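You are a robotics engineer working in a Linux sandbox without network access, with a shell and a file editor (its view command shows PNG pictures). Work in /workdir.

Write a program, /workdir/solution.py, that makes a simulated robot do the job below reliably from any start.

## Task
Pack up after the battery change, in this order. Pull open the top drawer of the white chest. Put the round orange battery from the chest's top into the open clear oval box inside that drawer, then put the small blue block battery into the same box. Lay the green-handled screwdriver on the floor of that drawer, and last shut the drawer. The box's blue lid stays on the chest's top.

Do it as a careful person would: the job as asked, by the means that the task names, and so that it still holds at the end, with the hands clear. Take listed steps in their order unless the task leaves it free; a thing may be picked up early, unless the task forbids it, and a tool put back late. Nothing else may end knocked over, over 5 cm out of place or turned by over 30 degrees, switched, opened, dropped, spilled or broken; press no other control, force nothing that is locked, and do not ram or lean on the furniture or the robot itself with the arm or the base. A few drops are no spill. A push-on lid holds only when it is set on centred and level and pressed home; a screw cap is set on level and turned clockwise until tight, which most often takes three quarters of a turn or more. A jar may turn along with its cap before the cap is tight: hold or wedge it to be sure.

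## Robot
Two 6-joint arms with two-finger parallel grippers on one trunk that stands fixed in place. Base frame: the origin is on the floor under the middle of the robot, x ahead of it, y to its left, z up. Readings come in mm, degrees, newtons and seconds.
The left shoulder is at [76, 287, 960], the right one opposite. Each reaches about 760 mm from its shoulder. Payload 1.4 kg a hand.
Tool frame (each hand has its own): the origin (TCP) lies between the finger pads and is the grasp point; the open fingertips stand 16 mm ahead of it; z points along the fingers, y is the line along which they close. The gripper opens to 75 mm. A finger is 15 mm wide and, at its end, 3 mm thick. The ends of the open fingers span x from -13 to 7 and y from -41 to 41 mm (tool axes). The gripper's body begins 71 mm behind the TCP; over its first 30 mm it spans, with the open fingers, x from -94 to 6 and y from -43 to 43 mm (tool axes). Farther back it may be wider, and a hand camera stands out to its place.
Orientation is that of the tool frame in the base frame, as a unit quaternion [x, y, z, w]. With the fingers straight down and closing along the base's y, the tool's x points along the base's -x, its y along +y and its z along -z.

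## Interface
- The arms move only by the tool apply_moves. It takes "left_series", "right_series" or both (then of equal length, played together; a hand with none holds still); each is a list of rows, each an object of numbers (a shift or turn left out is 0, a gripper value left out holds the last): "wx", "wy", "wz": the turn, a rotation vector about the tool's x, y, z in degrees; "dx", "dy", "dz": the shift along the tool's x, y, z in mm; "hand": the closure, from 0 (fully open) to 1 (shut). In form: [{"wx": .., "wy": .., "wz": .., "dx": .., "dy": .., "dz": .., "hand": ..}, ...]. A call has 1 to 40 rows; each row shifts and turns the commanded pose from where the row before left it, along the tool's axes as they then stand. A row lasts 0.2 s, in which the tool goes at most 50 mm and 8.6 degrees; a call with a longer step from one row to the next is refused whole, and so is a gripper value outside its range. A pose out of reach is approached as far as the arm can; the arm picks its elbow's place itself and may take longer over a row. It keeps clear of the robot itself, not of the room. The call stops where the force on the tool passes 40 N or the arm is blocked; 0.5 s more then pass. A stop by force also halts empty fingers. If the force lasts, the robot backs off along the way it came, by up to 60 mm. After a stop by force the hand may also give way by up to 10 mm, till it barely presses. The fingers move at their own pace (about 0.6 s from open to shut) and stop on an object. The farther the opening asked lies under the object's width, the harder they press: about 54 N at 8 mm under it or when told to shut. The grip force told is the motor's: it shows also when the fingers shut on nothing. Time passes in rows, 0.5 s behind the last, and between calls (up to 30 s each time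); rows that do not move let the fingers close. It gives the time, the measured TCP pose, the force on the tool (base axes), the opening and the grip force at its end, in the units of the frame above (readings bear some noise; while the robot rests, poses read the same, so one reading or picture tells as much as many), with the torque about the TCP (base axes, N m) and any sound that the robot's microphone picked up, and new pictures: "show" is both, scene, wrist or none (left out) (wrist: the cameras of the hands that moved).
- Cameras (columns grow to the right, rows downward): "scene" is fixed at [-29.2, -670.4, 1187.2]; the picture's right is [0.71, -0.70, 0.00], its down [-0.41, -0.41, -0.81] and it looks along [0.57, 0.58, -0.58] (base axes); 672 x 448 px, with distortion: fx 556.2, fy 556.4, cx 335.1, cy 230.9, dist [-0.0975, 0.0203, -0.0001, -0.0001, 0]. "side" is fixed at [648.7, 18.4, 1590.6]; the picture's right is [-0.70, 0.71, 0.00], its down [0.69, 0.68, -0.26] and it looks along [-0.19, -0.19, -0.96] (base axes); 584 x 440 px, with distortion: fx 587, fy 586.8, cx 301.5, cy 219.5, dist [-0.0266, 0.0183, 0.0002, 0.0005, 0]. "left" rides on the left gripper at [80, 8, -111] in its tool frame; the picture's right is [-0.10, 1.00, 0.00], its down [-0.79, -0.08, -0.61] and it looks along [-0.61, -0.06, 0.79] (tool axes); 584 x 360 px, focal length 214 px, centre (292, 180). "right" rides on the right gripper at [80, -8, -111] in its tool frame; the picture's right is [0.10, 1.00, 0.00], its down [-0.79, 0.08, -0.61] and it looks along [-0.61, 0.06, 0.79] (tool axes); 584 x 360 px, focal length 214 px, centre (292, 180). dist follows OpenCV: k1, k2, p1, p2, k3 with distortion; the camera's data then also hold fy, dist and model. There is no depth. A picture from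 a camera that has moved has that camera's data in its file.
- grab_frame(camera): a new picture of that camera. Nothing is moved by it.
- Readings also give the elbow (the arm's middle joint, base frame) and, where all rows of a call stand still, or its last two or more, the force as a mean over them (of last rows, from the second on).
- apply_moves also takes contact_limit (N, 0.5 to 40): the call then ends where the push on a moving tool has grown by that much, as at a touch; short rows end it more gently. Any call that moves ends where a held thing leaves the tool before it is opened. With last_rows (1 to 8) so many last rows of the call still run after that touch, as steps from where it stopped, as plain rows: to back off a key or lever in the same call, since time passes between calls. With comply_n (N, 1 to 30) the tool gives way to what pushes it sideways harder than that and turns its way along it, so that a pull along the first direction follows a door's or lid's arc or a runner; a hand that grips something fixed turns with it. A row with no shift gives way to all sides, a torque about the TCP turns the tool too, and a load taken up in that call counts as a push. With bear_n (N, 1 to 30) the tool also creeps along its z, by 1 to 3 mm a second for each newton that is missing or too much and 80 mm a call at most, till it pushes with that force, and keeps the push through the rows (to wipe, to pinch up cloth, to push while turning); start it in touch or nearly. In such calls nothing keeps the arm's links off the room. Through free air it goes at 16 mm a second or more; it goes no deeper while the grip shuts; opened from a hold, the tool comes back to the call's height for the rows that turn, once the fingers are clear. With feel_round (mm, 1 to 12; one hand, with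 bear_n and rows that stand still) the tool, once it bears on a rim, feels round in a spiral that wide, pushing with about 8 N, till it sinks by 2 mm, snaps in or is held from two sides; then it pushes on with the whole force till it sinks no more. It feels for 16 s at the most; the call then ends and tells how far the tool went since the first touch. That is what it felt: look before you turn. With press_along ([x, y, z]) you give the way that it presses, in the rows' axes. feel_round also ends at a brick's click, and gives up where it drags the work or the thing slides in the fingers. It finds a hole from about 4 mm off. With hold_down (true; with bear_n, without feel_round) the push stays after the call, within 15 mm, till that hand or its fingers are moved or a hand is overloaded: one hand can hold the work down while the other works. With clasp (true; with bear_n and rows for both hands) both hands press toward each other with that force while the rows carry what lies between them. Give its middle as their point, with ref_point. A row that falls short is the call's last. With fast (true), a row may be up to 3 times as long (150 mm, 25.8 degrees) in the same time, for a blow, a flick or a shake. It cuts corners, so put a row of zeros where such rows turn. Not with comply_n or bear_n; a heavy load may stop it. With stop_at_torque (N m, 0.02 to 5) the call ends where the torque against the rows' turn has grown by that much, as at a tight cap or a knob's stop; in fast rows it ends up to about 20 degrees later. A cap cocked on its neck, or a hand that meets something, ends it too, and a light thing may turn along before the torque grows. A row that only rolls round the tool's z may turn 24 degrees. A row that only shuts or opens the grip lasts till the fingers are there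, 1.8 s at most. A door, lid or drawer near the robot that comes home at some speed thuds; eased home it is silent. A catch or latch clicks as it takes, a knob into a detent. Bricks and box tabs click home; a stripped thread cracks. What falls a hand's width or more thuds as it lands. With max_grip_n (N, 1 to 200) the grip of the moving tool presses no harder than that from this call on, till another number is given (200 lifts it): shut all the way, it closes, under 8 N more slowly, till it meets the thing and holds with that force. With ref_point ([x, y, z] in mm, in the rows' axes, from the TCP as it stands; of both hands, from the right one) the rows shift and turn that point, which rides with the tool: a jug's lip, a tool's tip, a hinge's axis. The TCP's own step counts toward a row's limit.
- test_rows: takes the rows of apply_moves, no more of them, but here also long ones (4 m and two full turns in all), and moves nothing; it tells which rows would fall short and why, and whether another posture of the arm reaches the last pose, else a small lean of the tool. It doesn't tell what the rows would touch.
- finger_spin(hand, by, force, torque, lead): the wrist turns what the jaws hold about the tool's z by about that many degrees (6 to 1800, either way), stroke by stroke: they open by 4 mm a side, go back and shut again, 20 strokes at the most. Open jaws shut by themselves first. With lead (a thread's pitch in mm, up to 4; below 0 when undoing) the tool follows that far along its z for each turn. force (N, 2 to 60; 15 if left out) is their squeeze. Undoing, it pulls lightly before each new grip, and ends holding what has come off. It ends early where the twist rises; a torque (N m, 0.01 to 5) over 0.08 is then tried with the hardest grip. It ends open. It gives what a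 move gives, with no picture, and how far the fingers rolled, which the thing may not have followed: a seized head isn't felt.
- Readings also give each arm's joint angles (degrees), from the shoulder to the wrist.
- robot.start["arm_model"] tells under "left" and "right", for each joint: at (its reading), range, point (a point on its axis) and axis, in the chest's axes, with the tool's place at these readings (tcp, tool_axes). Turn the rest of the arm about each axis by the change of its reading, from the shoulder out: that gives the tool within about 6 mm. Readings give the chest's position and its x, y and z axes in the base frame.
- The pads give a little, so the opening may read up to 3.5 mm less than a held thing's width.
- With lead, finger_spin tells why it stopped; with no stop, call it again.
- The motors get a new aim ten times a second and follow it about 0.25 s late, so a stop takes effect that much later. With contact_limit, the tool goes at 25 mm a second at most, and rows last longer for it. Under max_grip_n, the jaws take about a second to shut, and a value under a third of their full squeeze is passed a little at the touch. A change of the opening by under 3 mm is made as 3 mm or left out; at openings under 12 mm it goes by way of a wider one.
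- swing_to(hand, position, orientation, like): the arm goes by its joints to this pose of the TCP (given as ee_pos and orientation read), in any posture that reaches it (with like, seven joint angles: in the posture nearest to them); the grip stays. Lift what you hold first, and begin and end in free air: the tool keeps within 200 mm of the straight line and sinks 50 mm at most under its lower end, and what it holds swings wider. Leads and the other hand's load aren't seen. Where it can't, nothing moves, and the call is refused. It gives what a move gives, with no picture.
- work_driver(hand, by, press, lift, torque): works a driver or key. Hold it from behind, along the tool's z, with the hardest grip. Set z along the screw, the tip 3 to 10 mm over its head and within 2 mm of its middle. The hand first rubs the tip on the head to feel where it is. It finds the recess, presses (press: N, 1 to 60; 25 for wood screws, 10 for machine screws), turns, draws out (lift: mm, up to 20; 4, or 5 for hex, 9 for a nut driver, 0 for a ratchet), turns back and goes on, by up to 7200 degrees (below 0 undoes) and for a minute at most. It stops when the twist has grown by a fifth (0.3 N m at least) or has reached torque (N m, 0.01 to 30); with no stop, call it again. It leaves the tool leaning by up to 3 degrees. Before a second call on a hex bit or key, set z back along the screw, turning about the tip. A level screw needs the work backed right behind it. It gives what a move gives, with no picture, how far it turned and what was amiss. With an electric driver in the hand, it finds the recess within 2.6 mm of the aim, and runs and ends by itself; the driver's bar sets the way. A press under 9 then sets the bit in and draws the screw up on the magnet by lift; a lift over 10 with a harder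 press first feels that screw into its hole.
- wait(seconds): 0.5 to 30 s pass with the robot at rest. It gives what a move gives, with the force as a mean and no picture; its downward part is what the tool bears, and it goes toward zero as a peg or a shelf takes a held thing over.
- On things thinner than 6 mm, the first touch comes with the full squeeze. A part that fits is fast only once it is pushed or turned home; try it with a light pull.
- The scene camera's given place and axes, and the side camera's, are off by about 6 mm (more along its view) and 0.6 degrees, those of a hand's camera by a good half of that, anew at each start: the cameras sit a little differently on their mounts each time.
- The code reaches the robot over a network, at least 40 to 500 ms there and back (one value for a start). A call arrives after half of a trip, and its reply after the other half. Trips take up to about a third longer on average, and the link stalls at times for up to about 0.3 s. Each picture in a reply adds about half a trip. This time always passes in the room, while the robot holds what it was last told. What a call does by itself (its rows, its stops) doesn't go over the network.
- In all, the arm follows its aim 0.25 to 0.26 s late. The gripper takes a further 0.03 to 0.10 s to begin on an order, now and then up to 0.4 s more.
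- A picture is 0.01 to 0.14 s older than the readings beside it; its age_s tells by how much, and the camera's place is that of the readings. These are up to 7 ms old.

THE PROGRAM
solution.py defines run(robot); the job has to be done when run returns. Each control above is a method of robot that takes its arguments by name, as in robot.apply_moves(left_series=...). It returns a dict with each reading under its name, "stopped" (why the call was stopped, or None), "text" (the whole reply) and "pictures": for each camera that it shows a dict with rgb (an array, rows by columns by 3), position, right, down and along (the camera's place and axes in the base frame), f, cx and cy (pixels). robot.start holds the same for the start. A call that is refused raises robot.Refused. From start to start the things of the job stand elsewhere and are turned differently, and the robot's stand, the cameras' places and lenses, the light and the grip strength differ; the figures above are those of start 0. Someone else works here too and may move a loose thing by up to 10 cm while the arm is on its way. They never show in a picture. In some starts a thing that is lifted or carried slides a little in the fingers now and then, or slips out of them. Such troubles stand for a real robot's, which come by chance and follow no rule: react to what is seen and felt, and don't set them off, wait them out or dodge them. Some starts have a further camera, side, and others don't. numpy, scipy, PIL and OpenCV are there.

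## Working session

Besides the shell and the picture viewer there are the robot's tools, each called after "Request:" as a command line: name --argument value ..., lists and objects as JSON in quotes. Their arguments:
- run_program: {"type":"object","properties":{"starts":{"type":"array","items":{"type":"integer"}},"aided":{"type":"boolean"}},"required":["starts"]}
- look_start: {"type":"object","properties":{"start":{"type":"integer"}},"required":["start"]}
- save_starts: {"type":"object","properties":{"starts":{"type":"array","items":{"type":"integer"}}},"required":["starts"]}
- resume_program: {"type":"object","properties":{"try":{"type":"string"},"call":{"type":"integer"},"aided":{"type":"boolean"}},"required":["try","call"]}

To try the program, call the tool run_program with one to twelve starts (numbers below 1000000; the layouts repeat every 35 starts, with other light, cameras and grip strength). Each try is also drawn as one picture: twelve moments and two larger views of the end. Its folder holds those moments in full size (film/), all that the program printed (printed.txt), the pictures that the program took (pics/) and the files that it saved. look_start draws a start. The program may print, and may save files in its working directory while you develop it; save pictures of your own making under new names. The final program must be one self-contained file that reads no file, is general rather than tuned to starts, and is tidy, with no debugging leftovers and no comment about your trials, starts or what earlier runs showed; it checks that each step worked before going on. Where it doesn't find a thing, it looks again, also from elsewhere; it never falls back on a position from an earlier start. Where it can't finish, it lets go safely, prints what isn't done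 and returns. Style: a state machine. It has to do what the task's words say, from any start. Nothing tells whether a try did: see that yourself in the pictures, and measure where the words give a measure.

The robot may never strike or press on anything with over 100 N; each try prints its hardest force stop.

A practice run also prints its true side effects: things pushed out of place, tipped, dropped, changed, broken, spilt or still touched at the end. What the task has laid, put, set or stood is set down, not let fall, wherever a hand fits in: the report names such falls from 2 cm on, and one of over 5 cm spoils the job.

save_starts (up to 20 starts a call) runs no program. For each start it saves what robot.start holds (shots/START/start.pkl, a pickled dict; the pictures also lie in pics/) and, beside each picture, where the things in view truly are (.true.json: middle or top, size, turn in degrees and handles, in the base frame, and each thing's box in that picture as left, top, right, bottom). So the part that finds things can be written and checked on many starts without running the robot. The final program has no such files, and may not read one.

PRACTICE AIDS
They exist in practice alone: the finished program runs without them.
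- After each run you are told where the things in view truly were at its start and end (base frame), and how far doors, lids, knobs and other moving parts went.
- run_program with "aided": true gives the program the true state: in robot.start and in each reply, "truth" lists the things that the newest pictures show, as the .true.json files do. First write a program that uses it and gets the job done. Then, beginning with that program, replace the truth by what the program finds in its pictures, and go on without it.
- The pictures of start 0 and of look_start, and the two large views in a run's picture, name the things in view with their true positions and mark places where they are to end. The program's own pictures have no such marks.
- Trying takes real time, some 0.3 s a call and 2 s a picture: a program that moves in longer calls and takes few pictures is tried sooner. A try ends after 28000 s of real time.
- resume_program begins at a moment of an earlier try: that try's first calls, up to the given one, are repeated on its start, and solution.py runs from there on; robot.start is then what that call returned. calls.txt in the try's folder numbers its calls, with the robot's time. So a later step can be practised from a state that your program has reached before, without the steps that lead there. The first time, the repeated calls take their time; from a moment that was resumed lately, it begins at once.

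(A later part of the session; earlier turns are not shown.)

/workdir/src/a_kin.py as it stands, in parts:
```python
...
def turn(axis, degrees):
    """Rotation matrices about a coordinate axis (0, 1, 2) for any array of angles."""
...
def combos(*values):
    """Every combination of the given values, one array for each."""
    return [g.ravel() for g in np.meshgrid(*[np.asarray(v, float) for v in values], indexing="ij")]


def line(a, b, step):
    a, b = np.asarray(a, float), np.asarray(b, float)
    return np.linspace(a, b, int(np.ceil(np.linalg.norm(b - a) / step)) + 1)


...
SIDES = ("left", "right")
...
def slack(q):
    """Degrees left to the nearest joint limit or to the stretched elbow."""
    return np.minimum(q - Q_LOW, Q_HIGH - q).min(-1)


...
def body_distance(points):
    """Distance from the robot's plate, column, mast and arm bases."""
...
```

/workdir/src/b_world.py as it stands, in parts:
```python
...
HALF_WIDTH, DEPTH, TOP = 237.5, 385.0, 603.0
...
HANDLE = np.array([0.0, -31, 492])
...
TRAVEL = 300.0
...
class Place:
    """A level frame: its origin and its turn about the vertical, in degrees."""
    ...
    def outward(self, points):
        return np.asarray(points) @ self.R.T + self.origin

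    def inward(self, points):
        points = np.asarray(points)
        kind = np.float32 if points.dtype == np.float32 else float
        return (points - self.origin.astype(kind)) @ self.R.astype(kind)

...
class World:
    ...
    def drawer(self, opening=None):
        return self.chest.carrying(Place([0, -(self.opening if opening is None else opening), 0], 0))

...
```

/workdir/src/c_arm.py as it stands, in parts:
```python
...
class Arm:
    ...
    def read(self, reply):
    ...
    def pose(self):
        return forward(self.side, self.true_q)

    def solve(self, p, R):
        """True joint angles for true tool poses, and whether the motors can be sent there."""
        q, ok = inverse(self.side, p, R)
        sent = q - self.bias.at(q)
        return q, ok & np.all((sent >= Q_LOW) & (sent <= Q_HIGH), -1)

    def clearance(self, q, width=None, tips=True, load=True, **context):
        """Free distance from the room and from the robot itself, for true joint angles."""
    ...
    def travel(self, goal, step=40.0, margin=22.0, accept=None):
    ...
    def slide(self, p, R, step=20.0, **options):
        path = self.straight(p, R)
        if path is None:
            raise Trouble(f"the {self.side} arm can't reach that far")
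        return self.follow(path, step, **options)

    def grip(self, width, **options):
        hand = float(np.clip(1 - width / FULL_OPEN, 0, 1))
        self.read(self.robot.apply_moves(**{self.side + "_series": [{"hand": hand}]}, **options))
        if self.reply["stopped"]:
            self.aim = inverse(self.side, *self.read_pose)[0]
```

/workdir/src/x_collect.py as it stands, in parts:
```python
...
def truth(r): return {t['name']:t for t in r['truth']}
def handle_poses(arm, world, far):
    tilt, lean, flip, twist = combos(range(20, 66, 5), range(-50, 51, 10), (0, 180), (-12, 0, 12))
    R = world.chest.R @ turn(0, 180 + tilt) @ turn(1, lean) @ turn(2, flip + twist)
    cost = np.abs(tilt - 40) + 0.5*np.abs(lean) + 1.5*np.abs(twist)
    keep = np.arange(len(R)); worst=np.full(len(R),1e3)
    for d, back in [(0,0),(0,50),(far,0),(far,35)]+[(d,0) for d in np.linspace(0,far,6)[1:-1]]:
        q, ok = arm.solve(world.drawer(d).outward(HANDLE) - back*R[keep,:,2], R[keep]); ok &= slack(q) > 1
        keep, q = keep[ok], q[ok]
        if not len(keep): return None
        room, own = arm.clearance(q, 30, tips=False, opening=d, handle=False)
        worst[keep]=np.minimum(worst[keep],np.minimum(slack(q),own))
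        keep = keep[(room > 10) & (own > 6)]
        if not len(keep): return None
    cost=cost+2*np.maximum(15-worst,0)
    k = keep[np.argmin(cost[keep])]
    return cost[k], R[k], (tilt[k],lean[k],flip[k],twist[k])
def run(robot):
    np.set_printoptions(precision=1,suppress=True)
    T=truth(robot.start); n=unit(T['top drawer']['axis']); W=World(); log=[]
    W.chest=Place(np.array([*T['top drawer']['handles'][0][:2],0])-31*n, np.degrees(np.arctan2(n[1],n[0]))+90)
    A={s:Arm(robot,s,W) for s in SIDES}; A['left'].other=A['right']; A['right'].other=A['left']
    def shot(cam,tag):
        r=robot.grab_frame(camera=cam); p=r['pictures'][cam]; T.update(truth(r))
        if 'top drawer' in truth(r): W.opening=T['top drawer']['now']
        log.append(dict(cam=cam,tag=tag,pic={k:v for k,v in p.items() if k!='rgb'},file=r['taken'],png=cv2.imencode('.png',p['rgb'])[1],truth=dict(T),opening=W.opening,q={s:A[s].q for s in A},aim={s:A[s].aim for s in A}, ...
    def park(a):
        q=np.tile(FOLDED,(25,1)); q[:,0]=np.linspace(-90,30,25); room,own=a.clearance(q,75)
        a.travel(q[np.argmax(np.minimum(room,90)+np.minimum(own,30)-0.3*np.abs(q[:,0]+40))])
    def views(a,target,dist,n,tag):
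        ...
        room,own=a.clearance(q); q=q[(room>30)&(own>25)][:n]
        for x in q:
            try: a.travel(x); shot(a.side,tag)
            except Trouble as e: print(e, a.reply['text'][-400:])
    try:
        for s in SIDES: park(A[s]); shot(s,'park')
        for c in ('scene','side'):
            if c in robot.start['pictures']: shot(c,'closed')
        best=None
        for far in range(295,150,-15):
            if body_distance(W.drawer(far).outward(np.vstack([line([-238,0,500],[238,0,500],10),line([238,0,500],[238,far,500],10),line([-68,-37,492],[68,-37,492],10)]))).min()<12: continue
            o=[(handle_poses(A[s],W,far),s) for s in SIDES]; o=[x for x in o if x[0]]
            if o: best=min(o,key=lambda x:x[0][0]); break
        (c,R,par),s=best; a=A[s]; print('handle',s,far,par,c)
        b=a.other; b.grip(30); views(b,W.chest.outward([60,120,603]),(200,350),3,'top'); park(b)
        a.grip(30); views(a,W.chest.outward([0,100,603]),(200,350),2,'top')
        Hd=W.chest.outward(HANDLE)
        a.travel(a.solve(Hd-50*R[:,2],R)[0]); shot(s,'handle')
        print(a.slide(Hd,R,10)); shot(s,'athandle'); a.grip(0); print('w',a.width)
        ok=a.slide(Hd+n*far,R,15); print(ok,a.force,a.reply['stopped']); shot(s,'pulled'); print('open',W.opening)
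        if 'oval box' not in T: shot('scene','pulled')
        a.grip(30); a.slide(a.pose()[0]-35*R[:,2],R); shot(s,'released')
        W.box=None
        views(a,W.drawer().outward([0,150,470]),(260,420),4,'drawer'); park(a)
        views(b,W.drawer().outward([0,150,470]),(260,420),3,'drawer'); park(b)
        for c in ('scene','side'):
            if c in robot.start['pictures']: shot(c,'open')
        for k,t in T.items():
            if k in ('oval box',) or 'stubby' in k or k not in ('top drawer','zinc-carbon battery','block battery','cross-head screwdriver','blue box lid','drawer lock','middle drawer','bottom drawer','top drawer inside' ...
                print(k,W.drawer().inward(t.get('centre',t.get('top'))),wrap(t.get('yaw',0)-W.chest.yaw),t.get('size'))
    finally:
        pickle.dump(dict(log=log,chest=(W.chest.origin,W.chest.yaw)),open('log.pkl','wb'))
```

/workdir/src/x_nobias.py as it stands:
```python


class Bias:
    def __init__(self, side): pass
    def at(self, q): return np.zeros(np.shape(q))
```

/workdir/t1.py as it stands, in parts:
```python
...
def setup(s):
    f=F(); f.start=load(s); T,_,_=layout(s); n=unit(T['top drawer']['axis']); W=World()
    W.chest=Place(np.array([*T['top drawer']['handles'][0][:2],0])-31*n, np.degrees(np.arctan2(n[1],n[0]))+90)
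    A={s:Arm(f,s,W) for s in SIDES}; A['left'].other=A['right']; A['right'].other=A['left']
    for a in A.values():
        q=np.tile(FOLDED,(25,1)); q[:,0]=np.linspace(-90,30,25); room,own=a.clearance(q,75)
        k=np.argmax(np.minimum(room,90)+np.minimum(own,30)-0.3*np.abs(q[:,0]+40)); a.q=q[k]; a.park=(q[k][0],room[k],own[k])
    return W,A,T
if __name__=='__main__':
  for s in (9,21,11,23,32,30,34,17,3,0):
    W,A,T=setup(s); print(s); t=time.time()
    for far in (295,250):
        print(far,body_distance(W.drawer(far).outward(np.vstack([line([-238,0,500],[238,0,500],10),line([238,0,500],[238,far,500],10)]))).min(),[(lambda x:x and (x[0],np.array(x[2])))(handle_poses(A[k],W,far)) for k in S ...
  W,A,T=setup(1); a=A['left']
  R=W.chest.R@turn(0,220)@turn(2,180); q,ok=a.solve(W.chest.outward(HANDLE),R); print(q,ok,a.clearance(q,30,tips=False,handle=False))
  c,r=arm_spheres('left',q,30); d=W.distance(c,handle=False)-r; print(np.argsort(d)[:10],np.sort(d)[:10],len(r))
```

```bash
cd /workdir; cat > src/d_plan.py <<'E'


# ---------------------------------------------------------------- choosing poses

HANDLE_JAWS = 28.0


def handle_point(offset):
    """The middle of the bowed bar, so far along it from the handle's centre."""
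    offset = np.asarray(offset, float)
    return HANDLE + np.stack([offset, 11 * (offset / 60) ** 2, 0 * offset], -1)


def widest_opening(world):
    """How far the drawer may come out before it nears its stop or the robot's column."""
    outline = np.vstack([line([-HALF_WIDTH, 0, 500], [HALF_WIDTH, 0, 500], 8), line([-68, -37, 492], [68, -37, 492], 8)])
    for d in np.arange(0, TRAVEL - 7, 4.0):
        if body_distance(world.drawer(d + 4).outward(outline)).min() < 16:
            break
    return d


def plan_stroke(arm, goal):
    """The hold on the handle that takes the drawer best toward the goal: (cost, offset, R, end) or None."""
    world = arm.world
    tilt, lean, flip, twist, offset = combos(range(15, 66, 5), range(-60, 61, 10), (0, 180), (-12, 0, 12), (-25, 0, 25))
    R = world.chest.R @ turn(0, 180 + tilt) @ turn(1, lean) @ turn(2, flip + twist)
    comfort = np.abs(tilt - 40) + 0.4 * np.abs(lean) + 1.2 * np.abs(twist) + 0.5 * np.abs(offset)
    least = np.full(len(R), 12.0)

    def fits(keep, d, back):
        q, ok = arm.solve(world.drawer(d).outward(handle_point(offset[keep])) - back * R[keep, :, 2], R[keep])
        keep, q = keep[ok], q[ok]
        if not len(keep):
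            return keep
        room, own = arm.clearance(q, HANDLE_JAWS, tips=False, opening=d, handle=False)
        least[keep] = np.minimum.reduce([least[keep], 2 * slack(q), own - 4, room - 4])
        return keep[(room > 7) & (own > 6) & (slack(q) > 0.5)]

    keep = fits(fits(np.arange(len(R)), world.opening, 0), world.opening, 40)
    keep = keep[np.argsort(comfort[keep])[::max(1, len(keep) // 500)]]
    best = None
    for d in line([world.opening], [goal], 20)[1:, 0]:
        keep = fits(keep, d, 0)
        ends = fits(keep, d, 30)
        if len(ends):
            cost = comfort[ends] + 3 * (12 - least[ends]) + (60 + abs(goal - d) if d != goal else 0)
            if best is None or cost.min() < best[0]:
                k = ends[np.argmin(cost)]
                best = cost.min(), offset[k], R[k], d
    return best
E
python3 - <<'E'
s=open('/workdir/src/x_collect.py').read()
a=s.index('def handle_poses'); b=s.index('def run(')
s=s[:a]+s[b:]
a=s.index('        best=None'); b=s.index('        W.box=None')
s=s[:a]+'''        for a in A.values():
            a.grip(28); views(a,W.chest.outward([30,110,603]),(200,350),3,'top'); park(a)
        far=widest_opening(W)
        for stage in range(3):
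            o=[(plan_stroke(A[s],far),s) for s in SIDES]; o=[x for x in o if x[0]]
            if not o: break
            (c,off,R,end),s=min(o,key=lambda x:x[0][0]); a=A[s]; b=a.other; print('handle',s,far,end,c)
            if stage: park(b)
            Hd=W.drawer().outward(handle_point(off))
            a.travel(a.solve(Hd-40*R[:,2],R)[0]); shot(s,'handle')
            print(a.slide(Hd,R,10)); shot(s,'athandle'); a.grip(0); print('w',a.width)
            ok=a.slide(W.drawer(end).outward(handle_point(off)),R,15); print(ok,a.force,a.reply['stopped']); shot(s,'pulled'); print('open',W.opening)
            if 'oval box' not in T: shot('scene','pulled')
            a.grip(28); a.slide(a.pose()[0]-30*R[:,2],R); shot(s,'released')
            if end==far: break
            park(a)
'''+s[b:]
open('/workdir/src/x_collect.py','w').write(s)
s=open('/workdir/t1.py').read()
s=s[:s.index("if __name__")]+'''if __name__=='__main__':
  for s in (9,21,11,23,32,30,34,17,3,0,4,16,33,24):
    W,A,T=setup(s); far=widest_opening(W); t=time.time(); out=[s,far]
    for st in range(4):
        o=[(plan_stroke(A[k],far),k) for k in SIDES]; o=[x for x in o if x[0]]
        if not o: out.append(None); break
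        (c,off,R,end),k=min(o,key=lambda x:x[0][0]); out.append((k,int(c),int(off),int(end),(W.chest.R.T@R[:,2]).round(1).tolist())); W.opening=end
        if end==far: break
    print(*out,round(time.time()-t,1))
'''
open('/workdir/t1.py','w').write(s)
E
cat src/a_kin.py src/b_world.py src/x_nobias.py src/c_arm.py src/d_plan.py src/x_collect.py > solution.py; python3 t1.py
```

```text
9 292.0 ('left', 25, 25, 292, [-0.5, 0.6, -0.7]) 0.4
21 292.0 ('left', 33, 25, 292, [-0.5, 0.6, -0.7]) 0.5
11 272.0 ('left', 21, 0, 272, [0.2, 0.4, -0.9]) 1.7
23 292.0 ('left', 4, 0, 292, [-0.2, 0.6, -0.8]) 1.4
32 292.0 ('right', 194, 0, 214, [-0.8, 0.3, -0.6]) ('left', 8, 0, 292, [-0.3, 0.6, -0.7]) 0.8
30 292.0 ('right', 61, 0, 292, [-0.6, 0.3, -0.7]) 0.8
34 292.0 ('right', 4, 0, 292, [-0.2, 0.6, -0.8]) 1.4
17 292.0 ('left', 42, 0, 292, [0.0, 0.4, -0.9]) 2.1
3 292.0 ('left', 24, 0, 292, [-0.0, 0.6, -0.8]) 0.4
0 292.0 ('left', 7, 0, 292, [0.2, 0.6, -0.8]) 1.0
4 292.0 ('right', 12, 0, 292, [-0.5, 0.6, -0.7]) 1.2
16 292.0 ('right', 8, 0, 292, [-0.3, 0.6, -0.7]) 1.3
33 292.0 ('right', 12, 0, 292, [-0.5, 0.6, -0.7]) 1.2
24 292.0 ('left', 8, 0, 292, [0.3, 0.6, -0.7]) 1.5
```

Request:
run_program --starts '[21,32,17]' --aided true

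```text
start 21: the program ran to its end; ended at 93 s after 51 calls; force stops 0; side effects: none; picture: runs/009_start21/film.png
truly, at the start (base frame, mm): top drawer middle [442.0, -345.0, 464.0], slid to 0.0 (shut 0.0, open 300.0); zinc-carbon battery middle [583.0, -279.0, 610.0], turned -133.0 degrees; block battery middle [346.0, -250.0, 612.0], turned -90.0 degrees; cross-head screwdriver middle [388.0, -380.0, 612.0], turned 0.0 degrees; blue box lid middle [540.0, -460.0, 608.0], turned -180.0 degrees
truly, at the end (base frame, mm): top drawer middle [442.0, -53.0, 464.0], slid to 292.0 (shut 0.0, open 300.0); zinc-carbon battery middle [583.0, -279.0, 610.0], turned -133.0 degrees; oval box middle [505.0, -117.0, 474.0], turned -59.0 degrees; block battery middle [325.0, -258.0, 612.0], turned -80.0 degrees; cross-head screwdriver middle [388.0, -380.0, 612.0], turned 0.0 degrees; top drawer inside top [443.0, -112.0, 425.0], turned -180.0 degrees
truly, parts that move: top drawer slides from 0 (shut) to 300 (open) mm: 0 at the start, 0 to 292 on the way, 292 at the end; middle drawer slides from 0 (shut) to 300 (open) mm: 0 at the start, 0 to 0 on the way, 0 at the end; bottom drawer slides from 0 (shut) to 300 (open) mm: 0 at the start, 0 to 0 on the way, 0 at the end; drawer lock turns from 0 (shut) to 90 (open) degrees: -0 at the start, -0 to -0 on the way, -0 at the end; locking bar slides from 0 (shut) to 4 (open) mm: -0 at the start, -0 to -0 on the way, -0 at the end
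handle left 292.0 292.0 33.653831481933594
True
w 11.2
True [ 2.3 -4.5 -5.1] None
open 291.9
oval box [-65. 208. 474.] 121.0 [179.0, 96.0, 98.0]
stubby flat screwdriver [129. 309. 434.] 92.0 [90.0, 18.0, 18.0]
locking bar [-217.  338.  350.] -180.0 None

start 32: the program ran to its end; ended at 104 s after 63 calls; force stops 0; side effects: none; picture: runs/009_start32/film.png
truly, at the start (base frame, mm): top drawer middle [492.0, -395.0, 464.0], slid to 0.0 (shut 0.0, open 300.0); zinc-carbon battery middle [442.0, -391.0, 610.0], turned -163.0 degrees; block battery middle [396.0, -300.0, 612.0], turned -90.0 degrees; cross-head screwdriver middle [369.0, -501.0, 612.0], turned 104.0 degrees
truly, at the end (base frame, mm): top drawer middle [492.0, -114.0, 464.0], slid to 281.2 (shut 0.0, open 300.0); zinc-carbon battery middle [442.0, -391.0, 610.0], turned -163.0 degrees; oval box middle [483.0, -119.0, 474.0], turned 152.0 degrees; block battery middle [396.0, -300.0, 612.0], turned -90.0 degrees; cross-head screwdriver middle [369.0, -501.0, 612.0], turned 104.0 degrees; top drawer inside top [492.0, -173.0, 425.0], turned -180.0 degrees
truly, parts that move: top drawer slides from 0 (shut) to 300 (open) mm: 0 at the start, 0 to 281.2 on the way, 281.2 at the end; middle drawer slides from 0 (shut) to 300 (open) mm: 0 at the start, 0 to 0 on the way, 0 at the end; bottom drawer slides from 0 (shut) to 300 (open) mm: 0 at the start, 0 to 0 on the way, 0 at the end; drawer lock turns from 0 (shut) to 90 (open) degrees: -0 at the start, -0 to -0 on the way, -0 at the end; locking bar slides from 0 (shut) to 4 (open) mm: -0 at the start, -0 to -0 on the way, -0 at the end
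handle right 292.0 214.13333333333333 194.4931162516276
True
w 8.8
True [-6.7 -7.5 10.6] None
open 192.2
handle left 292.0 292.0 8.0
True
w 10.4
True [ 4.7 -5.5 -7.3] None
open 281.0
oval box [  7.  149.2 474. ] -28.0 [179.0, 96.0, 98.0]
locking bar [-217.   327.2  350. ] -180.0 None
stubby flat screwdriver [129.  309.2 434. ] 92.0 [90.0, 18.0, 18.0]

start 17: the program ran to its end; ended at 113 s after 51 calls; force stops 0; side effects: none; picture: runs/009_start17/film.png
truly, at the start (base frame, mm): top drawer middle [557.0, -73.0, 464.0], slid to 0.0 (shut 0.0, open 300.0); zinc-carbon battery middle [587.0, -68.0, 610.0], turned -89.0 degrees; block battery middle [421.0, -74.0, 612.0], turned -45.0 degrees; cross-head screwdriver middle [533.0, -185.0, 612.0], turned 33.0 degrees; blue box lid middle [707.0, -85.0, 608.0], turned -135.0 degrees
truly, at the end (base frame, mm): top drawer middle [362.0, 122.0, 464.0], slid to 275.8 (shut 0.0, open 300.0); zinc-carbon battery middle [587.0, -68.0, 610.0], turned -89.0 degrees; oval box middle [445.0, 36.0, 474.0], turned 154.0 degrees; block battery middle [421.0, -74.0, 612.0], turned -45.0 degrees; cross-head screwdriver middle [533.0, -185.0, 612.0], turned 33.0 degrees; top drawer inside top [404.0, 81.0, 425.0], turned -135.0 degrees
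truly, parts that move: top drawer slides from 0 (shut) to 300 (open) mm: 0 at the start, 0 to 275.8 on the way, 275.8 at the end; middle drawer slides from 0 (shut) to 300 (open) mm: 0 at the start, 0 to 0 on the way, 0 at the end; bottom drawer slides from 0 (shut) to 300 (open) mm: 0 at the start, 0 to 0 on the way, 0 at the end; locking bar slides from 0 (shut) to 4 (open) mm: -0 at the start, -0 to -0 on the way, -0 at the end; drawer lock turns from 0 (shut) to 90 (open) degrees: -0 at the start, -0 to -0 on the way, -0 at the end
handle left 292.0 292.0 42.386959075927734
True
w 10.4
True [ 3.7 -6.1 -4.3] None
open 275.7
locking bar [-217.1  321.9  350. ] 135.0 None
oval box [ -0.7 263.9 474. ] -71.0 [179.0, 96.0, 98.0]
stubby flat screwdriver [128.7 308.4 434. ] 92.0 [90.0, 18.0, 18.0]
```

```bash
cd /workdir; ls runs
```

```text
003_start9
004_start9
005_start1
006_start3
007_start9
008_start2
009_start17
009_start21
009_start32
```

```bash
cd /workdir; python3 - <<'E'
s=open('/workdir/src/x_collect.py').read()
s=s.replace("def run(robot):","""class Ob:
    def __init__(s,t): s.place=Place(t['centre'],0); s.r=max(t['size'])/2
    def distance(s,p):
        e=s.place.inward(p); return np.maximum(np.hypot(e[...,0],e[...,1])-s.r,e[...,2]-10)
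def run(robot):""")
s=s.replace("    def shot(cam,tag):","    W.things={k:Ob(t) for k,t in T.items() if 'battery' in k or 'cross' in k}\n    def shot(cam,tag):")
s=s.replace("print('handle',s,far,end,c)","0").replace("print(a.slide(Hd,R,10))","a.slide(Hd,R,10)").replace("; print('w',a.width)","").replace("print(ok,a.force,a.reply['stopped']); ","").replace("; print('open',W.opening)","")
s=s[:s.index("        for k,t in T.items():\n            if k in ('oval")]+s[s.index("    finally:"):]
open('/workdir/src/x_collect.py','w').write(s)
E
cat src/a_kin.py src/b_world.py src/x_nobias.py src/c_arm.py src/d_plan.py src/x_collect.py > solution.py
```

```text
(no output)
```

Request:
run_program --starts '[0,1,2,3,4,5,6,7,8,9,10,11]' --aided true

```text
start 0: the program ran to its end; ended at 103 s after 51 calls; force stops 1, the hardest at 61 N; side effects: none; picture: runs/010_start0/film.png
truly, at the start (base frame, mm): top drawer middle [663.0, -179.0, 464.0], slid to 0.0 (shut 0.0, open 300.0); zinc-carbon battery middle [600.0, -83.0, 610.0], turned -139.0 degrees; block battery middle [527.0, -180.0, 612.0], turned -45.0 degrees; cross-head screwdriver middle [632.0, -281.0, 612.0], turned 101.0 degrees
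truly, at the end (base frame, mm): top drawer middle [663.0, -179.0, 464.0], slid to -0.0 (shut 0.0, open 300.0); zinc-carbon battery middle [600.0, -83.0, 610.0], turned -139.0 degrees; block battery middle [527.0, -180.0, 612.0], turned -45.0 degrees; cross-head screwdriver middle [632.0, -281.0, 612.0], turned 101.0 degrees
truly, parts that move: top drawer slides from 0 (shut) to 300 (open) mm: 0 at the start, 0 to 0 on the way, -0 at the end; middle drawer slides from 0 (shut) to 300 (open) mm: 0 at the start, 0 to 0 on the way, 0 at the end; drawer lock turns from 0 (shut) to 90 (open) degrees: -0 at the start, -0 to -0 on the way, -0 at the end

start 1: the program ran to its end; ended at 107 s after 51 calls; force stops 0; side effects: none; picture: runs/010_start1/film.png
truly, at the start (base frame, mm): top drawer middle [628.0, -144.0, 464.0], slid to 0.0 (shut 0.0, open 300.0); zinc-carbon battery middle [684.0, -106.0, 610.0], turned 14.0 degrees; block battery middle [492.0, -144.0, 612.0], turned -45.0 degrees; cross-head screwdriver middle [534.0, -219.0, 612.0], turned 80.0 degrees
truly, at the end (base frame, mm): top drawer middle [425.0, 59.0, 464.0], slid to 286.0 (shut 0.0, open 300.0); zinc-carbon battery middle [684.0, -106.0, 610.0], turned 14.0 degrees; oval box middle [513.0, 133.0, 474.0], turned 127.0 degrees; block battery middle [492.0, -144.0, 612.0], turned -45.0 degrees; cross-head screwdriver middle [534.0, -219.0, 612.0], turned 80.0 degrees; top drawer inside top [467.0, 17.0, 425.0], turned -135.0 degrees
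truly, parts that move: top drawer slides from 0 (shut) to 300 (open) mm: 0 at the start, 0 to 286 on the way, 286 at the end; middle drawer slides from 0 (shut) to 300 (open) mm: 0 at the start, 0 to 0 on the way, 0 at the end; bottom drawer slides from 0 (shut) to 300 (open) mm: 0 at the start, 0 to 0 on the way, 0 at the end; drawer lock turns from 0 (shut) to 90 (open) degrees: -0 at the start, -0 to -0 on the way, -0 at the end; locking bar slides from 0 (shut) to 4 (open) mm: -0 at the start, -0 to -0 on the way, -0 at the end

start 2: the program ran to its end; ended at 91 s after 51 calls; force stops 0; side effects: none; picture: runs/010_start2/film.png
truly, at the start (base frame, mm): top drawer middle [698.0, -73.0, 464.0], slid to 0.0 (shut 0.0, open 300.0); zinc-carbon battery middle [713.0, 60.0, 610.0], turned -47.0 degrees; block battery middle [563.0, -74.0, 612.0], turned -45.0 degrees; cross-head screwdriver middle [583.0, -229.0, 612.0], turned -35.0 degrees
truly, at the end (base frame, mm): top drawer middle [500.0, 125.0, 464.0], slid to 280.5 (shut 0.0, open 300.0); zinc-carbon battery middle [713.0, 60.0, 610.0], turned -47.0 degrees; oval box middle [467.0, 141.0, 474.0], turned 38.0 degrees; block battery middle [563.0, -74.0, 612.0], turned -45.0 degrees; cross-head screwdriver middle [583.0, -229.0, 612.0], turned -35.0 degrees; top drawer inside top [542.0, 84.0, 425.0], turned -135.0 degrees
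truly, parts that move: top drawer slides from 0 (shut) to 300 (open) mm: 0 at the start, 0 to 280.5 on the way, 280.5 at the end; middle drawer slides from 0 (shut) to 300 (open) mm: 0 at the start, 0 to 0 on the way, 0 at the end; bottom drawer slides from 0 (shut) to 300 (open) mm: 0 at the start, 0 to 0 on the way, 0 at the end; drawer lock turns from 0 (shut) to 90 (open) degrees: -0 at the start, -0 to -0 on the way, -0 at the end; locking bar slides from 0 (shut) to 4 (open) mm: -0 at the start, -0 to -0 on the way, -0 at the end

start 3: the program ran to its end; ended at 101 s after 51 calls; force stops 0; side effects: none; picture: runs/010_start3/film.png
truly, at the start (base frame, mm): top drawer middle [698.0, -144.0, 464.0], slid to 0.0 (shut 0.0, open 300.0); zinc-carbon battery middle [696.0, -109.0, 610.0], turned 162.0 degrees; block battery middle [563.0, -144.0, 612.0], turned -45.0 degrees; cross-head screwdriver middle [651.0, -349.0, 612.0], turned -66.0 degrees
truly, at the end (base frame, mm): top drawer middle [494.0, 61.0, 464.0], slid to 289.5 (shut 0.0, open 300.0); zinc-carbon battery middle [696.0, -109.0, 610.0], turned 162.0 degrees; oval box middle [592.0, 54.0, 474.0], turned -171.0 degrees; block battery middle [563.0, -144.0, 612.0], turned -45.0 degrees; cross-head screwdriver middle [651.0, -349.0, 612.0], turned -66.0 degrees; top drawer inside top [535.0, 20.0, 425.0], turned -135.0 degrees
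truly, parts that move: top drawer slides from 0 (shut) to 300 (open) mm: 0 at the start, 0 to 289.5 on the way, 289.5 at the end; drawer lock turns from 0 (shut) to 90 (open) degrees: -0 at the start, -0 to -0 on the way, -0 at the end; middle drawer slides from 0 (shut) to 300 (open) mm: 0 at the start, 0 to 0 on the way, 0 at the end; bottom drawer slides from 0 (shut) to 300 (open) mm: 0 at the start, 0 to 0 on the way, 0 at the end; locking bar slides from 0 (shut) to 4 (open) mm: -0 at the start, -0 to -0 on the way, -0 at the end

start 4: the program ran to its end; ended at 76 s after 45 calls; force stops 0; side effects: none; picture: runs/010_start4/film.png
truly, at the start (base frame, mm): top drawer middle [392.0, -545.0, 464.0], slid to 0.0 (shut 0.0, open 300.0); zinc-carbon battery middle [368.0, -574.0, 610.0], turned -79.0 degrees; block battery middle [296.0, -450.0, 612.0], turned -90.0 degrees; cross-head screwdriver middle [247.0, -567.0, 612.0], turned 177.0 degrees; blue box lid middle [490.0, -660.0, 608.0], turned -180.0 degrees
truly, at the end (base frame, mm): top drawer middle [392.0, -276.0, 464.0], slid to 269.4 (shut 0.0, open 300.0); zinc-carbon battery middle [368.0, -574.0, 610.0], turned -79.0 degrees; oval box middle [389.0, -410.0, 474.0], turned 127.0 degrees; block battery middle [296.0, -450.0, 612.0], turned -90.0 degrees; cross-head screwdriver middle [247.0, -567.0, 612.0], turned 177.0 degrees; top drawer inside top [393.0, -335.0, 425.0], turned -180.0 degrees
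truly, parts that move: top drawer slides from 0 (shut) to 300 (open) mm: 0 at the start, 0 to 269.4 on the way, 269.4 at the end; middle drawer slides from 0 (shut) to 300 (open) mm: 0 at the start, 0 to 0 on the way, 0 at the end; bottom drawer slides from 0 (shut) to 300 (open) mm: 0 at the start, 0 to 0 on the way, 0 at the end; drawer lock turns from 0 (shut) to 90 (open) degrees: -0 at the start, -0 to -0 on the way, -0 at the end; locking bar slides from 0 (shut) to 4 (open) mm: -0 at the start, -0 to -0 on the way, -0 at the end

start 5: the program ran to its end; ended at 91 s after 51 calls; force stops 0; side effects: none; picture: runs/010_start5/film.png
truly, at the start (base frame, mm): top drawer middle [628.0, -73.0, 464.0], slid to 0.0 (shut 0.0, open 300.0); zinc-carbon battery middle [550.0, 0.0, 610.0], turned 58.0 degrees; block battery middle [492.0, -74.0, 612.0], turned -45.0 degrees; cross-head screwdriver middle [541.0, -234.0, 612.0], turned 81.0 degrees
truly, at the end (base frame, mm): top drawer middle [427.0, 128.0, 464.0], slid to 284.2 (shut 0.0, open 300.0); zinc-carbon battery middle [550.0, 0.0, 610.0], turned 58.0 degrees; oval box middle [446.0, 127.0, 474.0], turned -106.0 degrees; block battery middle [492.0, -74.0, 612.0], turned -45.0 degrees; cross-head screwdriver middle [541.0, -234.0, 612.0], turned 81.0 degrees; top drawer inside top [468.0, 87.0, 425.0], turned -135.0 degrees
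truly, parts that move: top drawer slides from 0 (shut) to 300 (open) mm: 0 at the start, 0 to 284.2 on the way, 284.2 at the end; middle drawer slides from 0 (shut) to 300 (open) mm: 0 at the start, 0 to 0 on the way, 0 at the end; drawer lock turns from 0 (shut) to 90 (open) degrees: -0 at the start, -0 to -0 on the way, -0 at the end; bottom drawer slides from 0 (shut) to 300 (open) mm: 0 at the start, 0 to 0 on the way, 0 at the end; locking bar slides from 0 (shut) to 4 (open) mm: -0 at the start, -0 to -0 on the way, -0 at the end

start 6: the program ran to its end; ended at 106 s after 52 calls; force stops 0; side effects: none; picture: runs/010_start6/film.png
truly, at the start (base frame, mm): top drawer middle [698.0, -144.0, 464.0], slid to 0.0 (shut 0.0, open 300.0); zinc-carbon battery middle [706.0, -52.0, 610.0], turned -45.0 degrees; block battery middle [563.0, -144.0, 612.0], turned -45.0 degrees; cross-head screwdriver middle [592.0, -307.0, 612.0], turned -84.0 degrees
truly, at the end (base frame, mm): top drawer middle [497.0, 58.0, 464.0], slid to 285.1 (shut 0.0, open 300.0); zinc-carbon battery middle [706.0, -52.0, 610.0], turned -45.0 degrees; oval box middle [650.0, 36.0, 474.0], turned 151.0 degrees; block battery middle [563.0, -144.0, 612.0], turned -45.0 degrees; cross-head screwdriver middle [592.0, -307.0, 612.0], turned -84.0 degrees; top drawer inside top [538.0, 17.0, 425.0], turned -135.0 degrees
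truly, parts that move: top drawer slides from 0 (shut) to 300 (open) mm: 0 at the start, 0 to 285.1 on the way, 285.1 at the end; drawer lock turns from 0 (shut) to 90 (open) degrees: -0 at the start, -0 to -0 on the way, -0 at the end; middle drawer slides from 0 (shut) to 300 (open) mm: 0 at the start, 0 to 0 on the way, 0 at the end; bottom drawer slides from 0 (shut) to 300 (open) mm: 0 at the start, 0 to 0 on the way, 0 at the end; locking bar slides from 0 (shut) to 4 (open) mm: -0 at the start, -0 to -0 on the way, -0 at the end

start 7: the program ran to its end; ended at 95 s after 51 calls; force stops 1, the hardest at 81 N; side effects: none; picture: runs/010_start7/film.png
truly, at the start (base frame, mm): top drawer middle [698.0, -144.0, 464.0], slid to 0.0 (shut 0.0, open 300.0); zinc-carbon battery middle [683.0, -4.0, 610.0], turned -176.0 degrees; block battery middle [563.0, -144.0, 612.0], turned -45.0 degrees; cross-head screwdriver middle [548.0, -288.0, 612.0], turned -44.0 degrees
truly, at the end (base frame, mm): top drawer middle [698.0, -144.0, 464.0], slid to 0.0 (shut 0.0, open 300.0); zinc-carbon battery middle [683.0, -4.0, 610.0], turned -176.0 degrees; block battery middle [563.0, -144.0, 612.0], turned -45.0 degrees; cross-head screwdriver middle [548.0, -288.0, 612.0], turned -44.0 degrees
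truly, parts that move: top drawer slides from 0 (shut) to 300 (open) mm: 0 at the start, 0 to 0 on the way, 0 at the end; drawer lock turns from 0 (shut) to 90 (open) degrees: -0 at the start, -0 to -0 on the way, -0 at the end; middle drawer slides from 0 (shut) to 300 (open) mm: 0 at the start, 0 to 0 on the way, 0 at the end; bottom drawer slides from 0 (shut) to 300 (open) mm: 0 at the start, 0 to 0 on the way, 0 at the end

start 8: the program ran to its end; ended at 92 s after 51 calls; force stops 0; side effects: none; picture: runs/010_start8/film.png
truly, at the start (base frame, mm): top drawer middle [698.0, -73.0, 464.0], slid to 0.0 (shut 0.0, open 300.0); zinc-carbon battery middle [663.0, 53.0, 610.0], turned 65.0 degrees; block battery middle [563.0, -74.0, 612.0], turned -45.0 degrees; cross-head screwdriver middle [645.0, -124.0, 612.0], turned -152.0 degrees; drawer lock middle [748.0, 146.0, 561.0], turned to -0.0 degrees (shut 0.0, open 90.0)
truly, at the end (base frame, mm): top drawer middle [502.0, 124.0, 464.0], slid to 278.0 (shut 0.0, open 300.0); zinc-carbon battery middle [663.0, 53.0, 610.0], turned 65.0 degrees; oval box middle [572.0, 57.0, 474.0], turned -171.0 degrees; block battery middle [563.0, -74.0, 612.0], turned -45.0 degrees; cross-head screwdriver middle [645.0, -124.0, 612.0], turned -152.0 degrees; top drawer inside top [543.0, 82.0, 425.0], turned -135.0 degrees
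truly, parts that move: top drawer slides from 0 (shut) to 300 (open) mm: 0 at the start, 0 to 278 on the way, 278 at the end; drawer lock turns from 0 (shut) to 90 (open) degrees: -0 at the start, -0 to -0 on the way, -0 at the end; middle drawer slides from 0 (shut) to 300 (open) mm: 0 at the start, 0 to 0 on the way, 0 at the end; bottom drawer slides from 0 (shut) to 300 (open) mm: 0 at the start, 0 to 0 on the way, 0 at the end; locking bar slides from 0 (shut) to 4 (open) mm: -0 at the start, -0 to -0 on the way, -0 at the end

start 9: the program ran to its end; ended at 98 s after 51 calls; force stops 2, the hardest at 43 N; side effects: none; picture: runs/010_start9/film.png
truly, at the start (base frame, mm): top drawer middle [492.0, -295.0, 464.0], slid to 0.0 (shut 0.0, open 300.0); zinc-carbon battery middle [445.0, -255.0, 610.0], turned 64.0 degrees; block battery middle [396.0, -200.0, 612.0], turned -90.0 degrees; cross-head screwdriver middle [309.0, -380.0, 612.0], turned 68.0 degrees; blue box lid middle [590.0, -410.0, 608.0], turned -180.0 degrees
truly, at the end (base frame, mm): top drawer middle [492.0, -295.0, 464.0], slid to -0.0 (shut 0.0, open 300.0); zinc-carbon battery middle [445.0, -255.0, 610.0], turned 64.0 degrees; block battery middle [396.0, -200.0, 612.0], turned -90.0 degrees; cross-head screwdriver middle [309.0, -380.0, 612.0], turned 68.0 degrees
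truly, parts that move: top drawer slides from 0 (shut) to 300 (open) mm: 0 at the start, 0 to 0 on the way, -0 at the end; drawer lock turns from 0 (shut) to 90 (open) degrees: -0 at the start, -0 to -0 on the way, -0 at the end; middle drawer slides from 0 (shut) to 300 (open) mm: 0 at the start, 0 to 0 on the way, 0 at the end; bottom drawer slides from 0 (shut) to 300 (open) mm: 0 at the start, 0 to 0 on the way, 0 at the end

start 10: the program ran to its end; ended at 88 s after 51 calls; force stops 0; side effects: none; picture: runs/010_start10/film.png
truly, at the start (base frame, mm): top drawer middle [492.0, -296.0, 464.0], slid to 0.0 (shut 0.0, open 300.0); zinc-carbon battery middle [498.0, -294.0, 610.0], turned -12.0 degrees; block battery middle [396.0, -200.0, 612.0], turned -90.0 degrees; cross-head screwdriver middle [361.0, -418.0, 612.0], turned -68.0 degrees; blue box lid middle [590.0, -410.0, 608.0], turned 180.0 degrees
truly, at the end (base frame, mm): top drawer middle [492.0, -9.0, 464.0], slid to 286.8 (shut 0.0, open 300.0); zinc-carbon battery middle [498.0, -294.0, 610.0], turned -12.0 degrees; oval box middle [480.0, -56.0, 474.0], turned 171.0 degrees; block battery middle [484.0, -202.0, 612.0], turned -91.0 degrees; cross-head screwdriver middle [361.0, -418.0, 612.0], turned -68.0 degrees; top drawer inside top [492.0, -67.0, 425.0], turned 180.0 degrees
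truly, parts that move: top drawer slides from 0 (shut) to 300 (open) mm: 0 at the start, 0 to 286.8 on the way, 286.8 at the end; drawer lock turns from 0 (shut) to 90 (open) degrees: -0 at the start, -0 to -0 on the way, -0 at the end; middle drawer slides from 0 (shut) to 300 (open) mm: 0 at the start, 0 to 0 on the way, 0 at the end; bottom drawer slides from 0 (shut) to 300 (open) mm: 0 at the start, 0 to 0 on the way, 0 at the end

start 11: the program ran to its end; ended at 88 s after 51 calls; force stops 0; side effects: none; picture: runs/010_start11/film.png
truly, at the start (base frame, mm): top drawer middle [557.0, -144.0, 464.0], slid to 0.0 (shut 0.0, open 300.0); zinc-carbon battery middle [631.0, -79.0, 610.0], turned -6.0 degrees; block battery middle [421.0, -144.0, 612.0], turned -45.0 degrees; cross-head screwdriver middle [486.0, -272.0, 612.0], turned -6.0 degrees
truly, at the end (base frame, mm): top drawer middle [372.0, 41.0, 464.0], slid to 261.5 (shut 0.0, open 300.0); zinc-carbon battery middle [631.0, -79.0, 610.0], turned -6.0 degrees; oval box middle [499.0, -28.0, 474.0], turned -97.0 degrees; block battery middle [421.0, -144.0, 612.0], turned -45.0 degrees; cross-head screwdriver middle [486.0, -272.0, 612.0], turned -6.0 degrees; top drawer inside top [414.0, 0.0, 425.0], turned -135.0 degrees
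truly, parts that move: top drawer slides from 0 (shut) to 300 (open) mm: 0 at the start, 0 to 261.5 on the way, 261.5 at the end; middle drawer slides from 0 (shut) to 300 (open) mm: 0 at the start, 0 to 0 on the way, 0 at the end; bottom drawer slides from 0 (shut) to 300 (open) mm: 0 at the start, 0 to 0 on the way, 0 at the end; locking bar slides from 0 (shut) to 4 (open) mm: -0 at the start, -0 to -0 on the way, -0 at the end; drawer lock turns from 0 (shut) to 90 (open) degrees: -0 at the start, -0 to -0 on the way, -0 at the end
```

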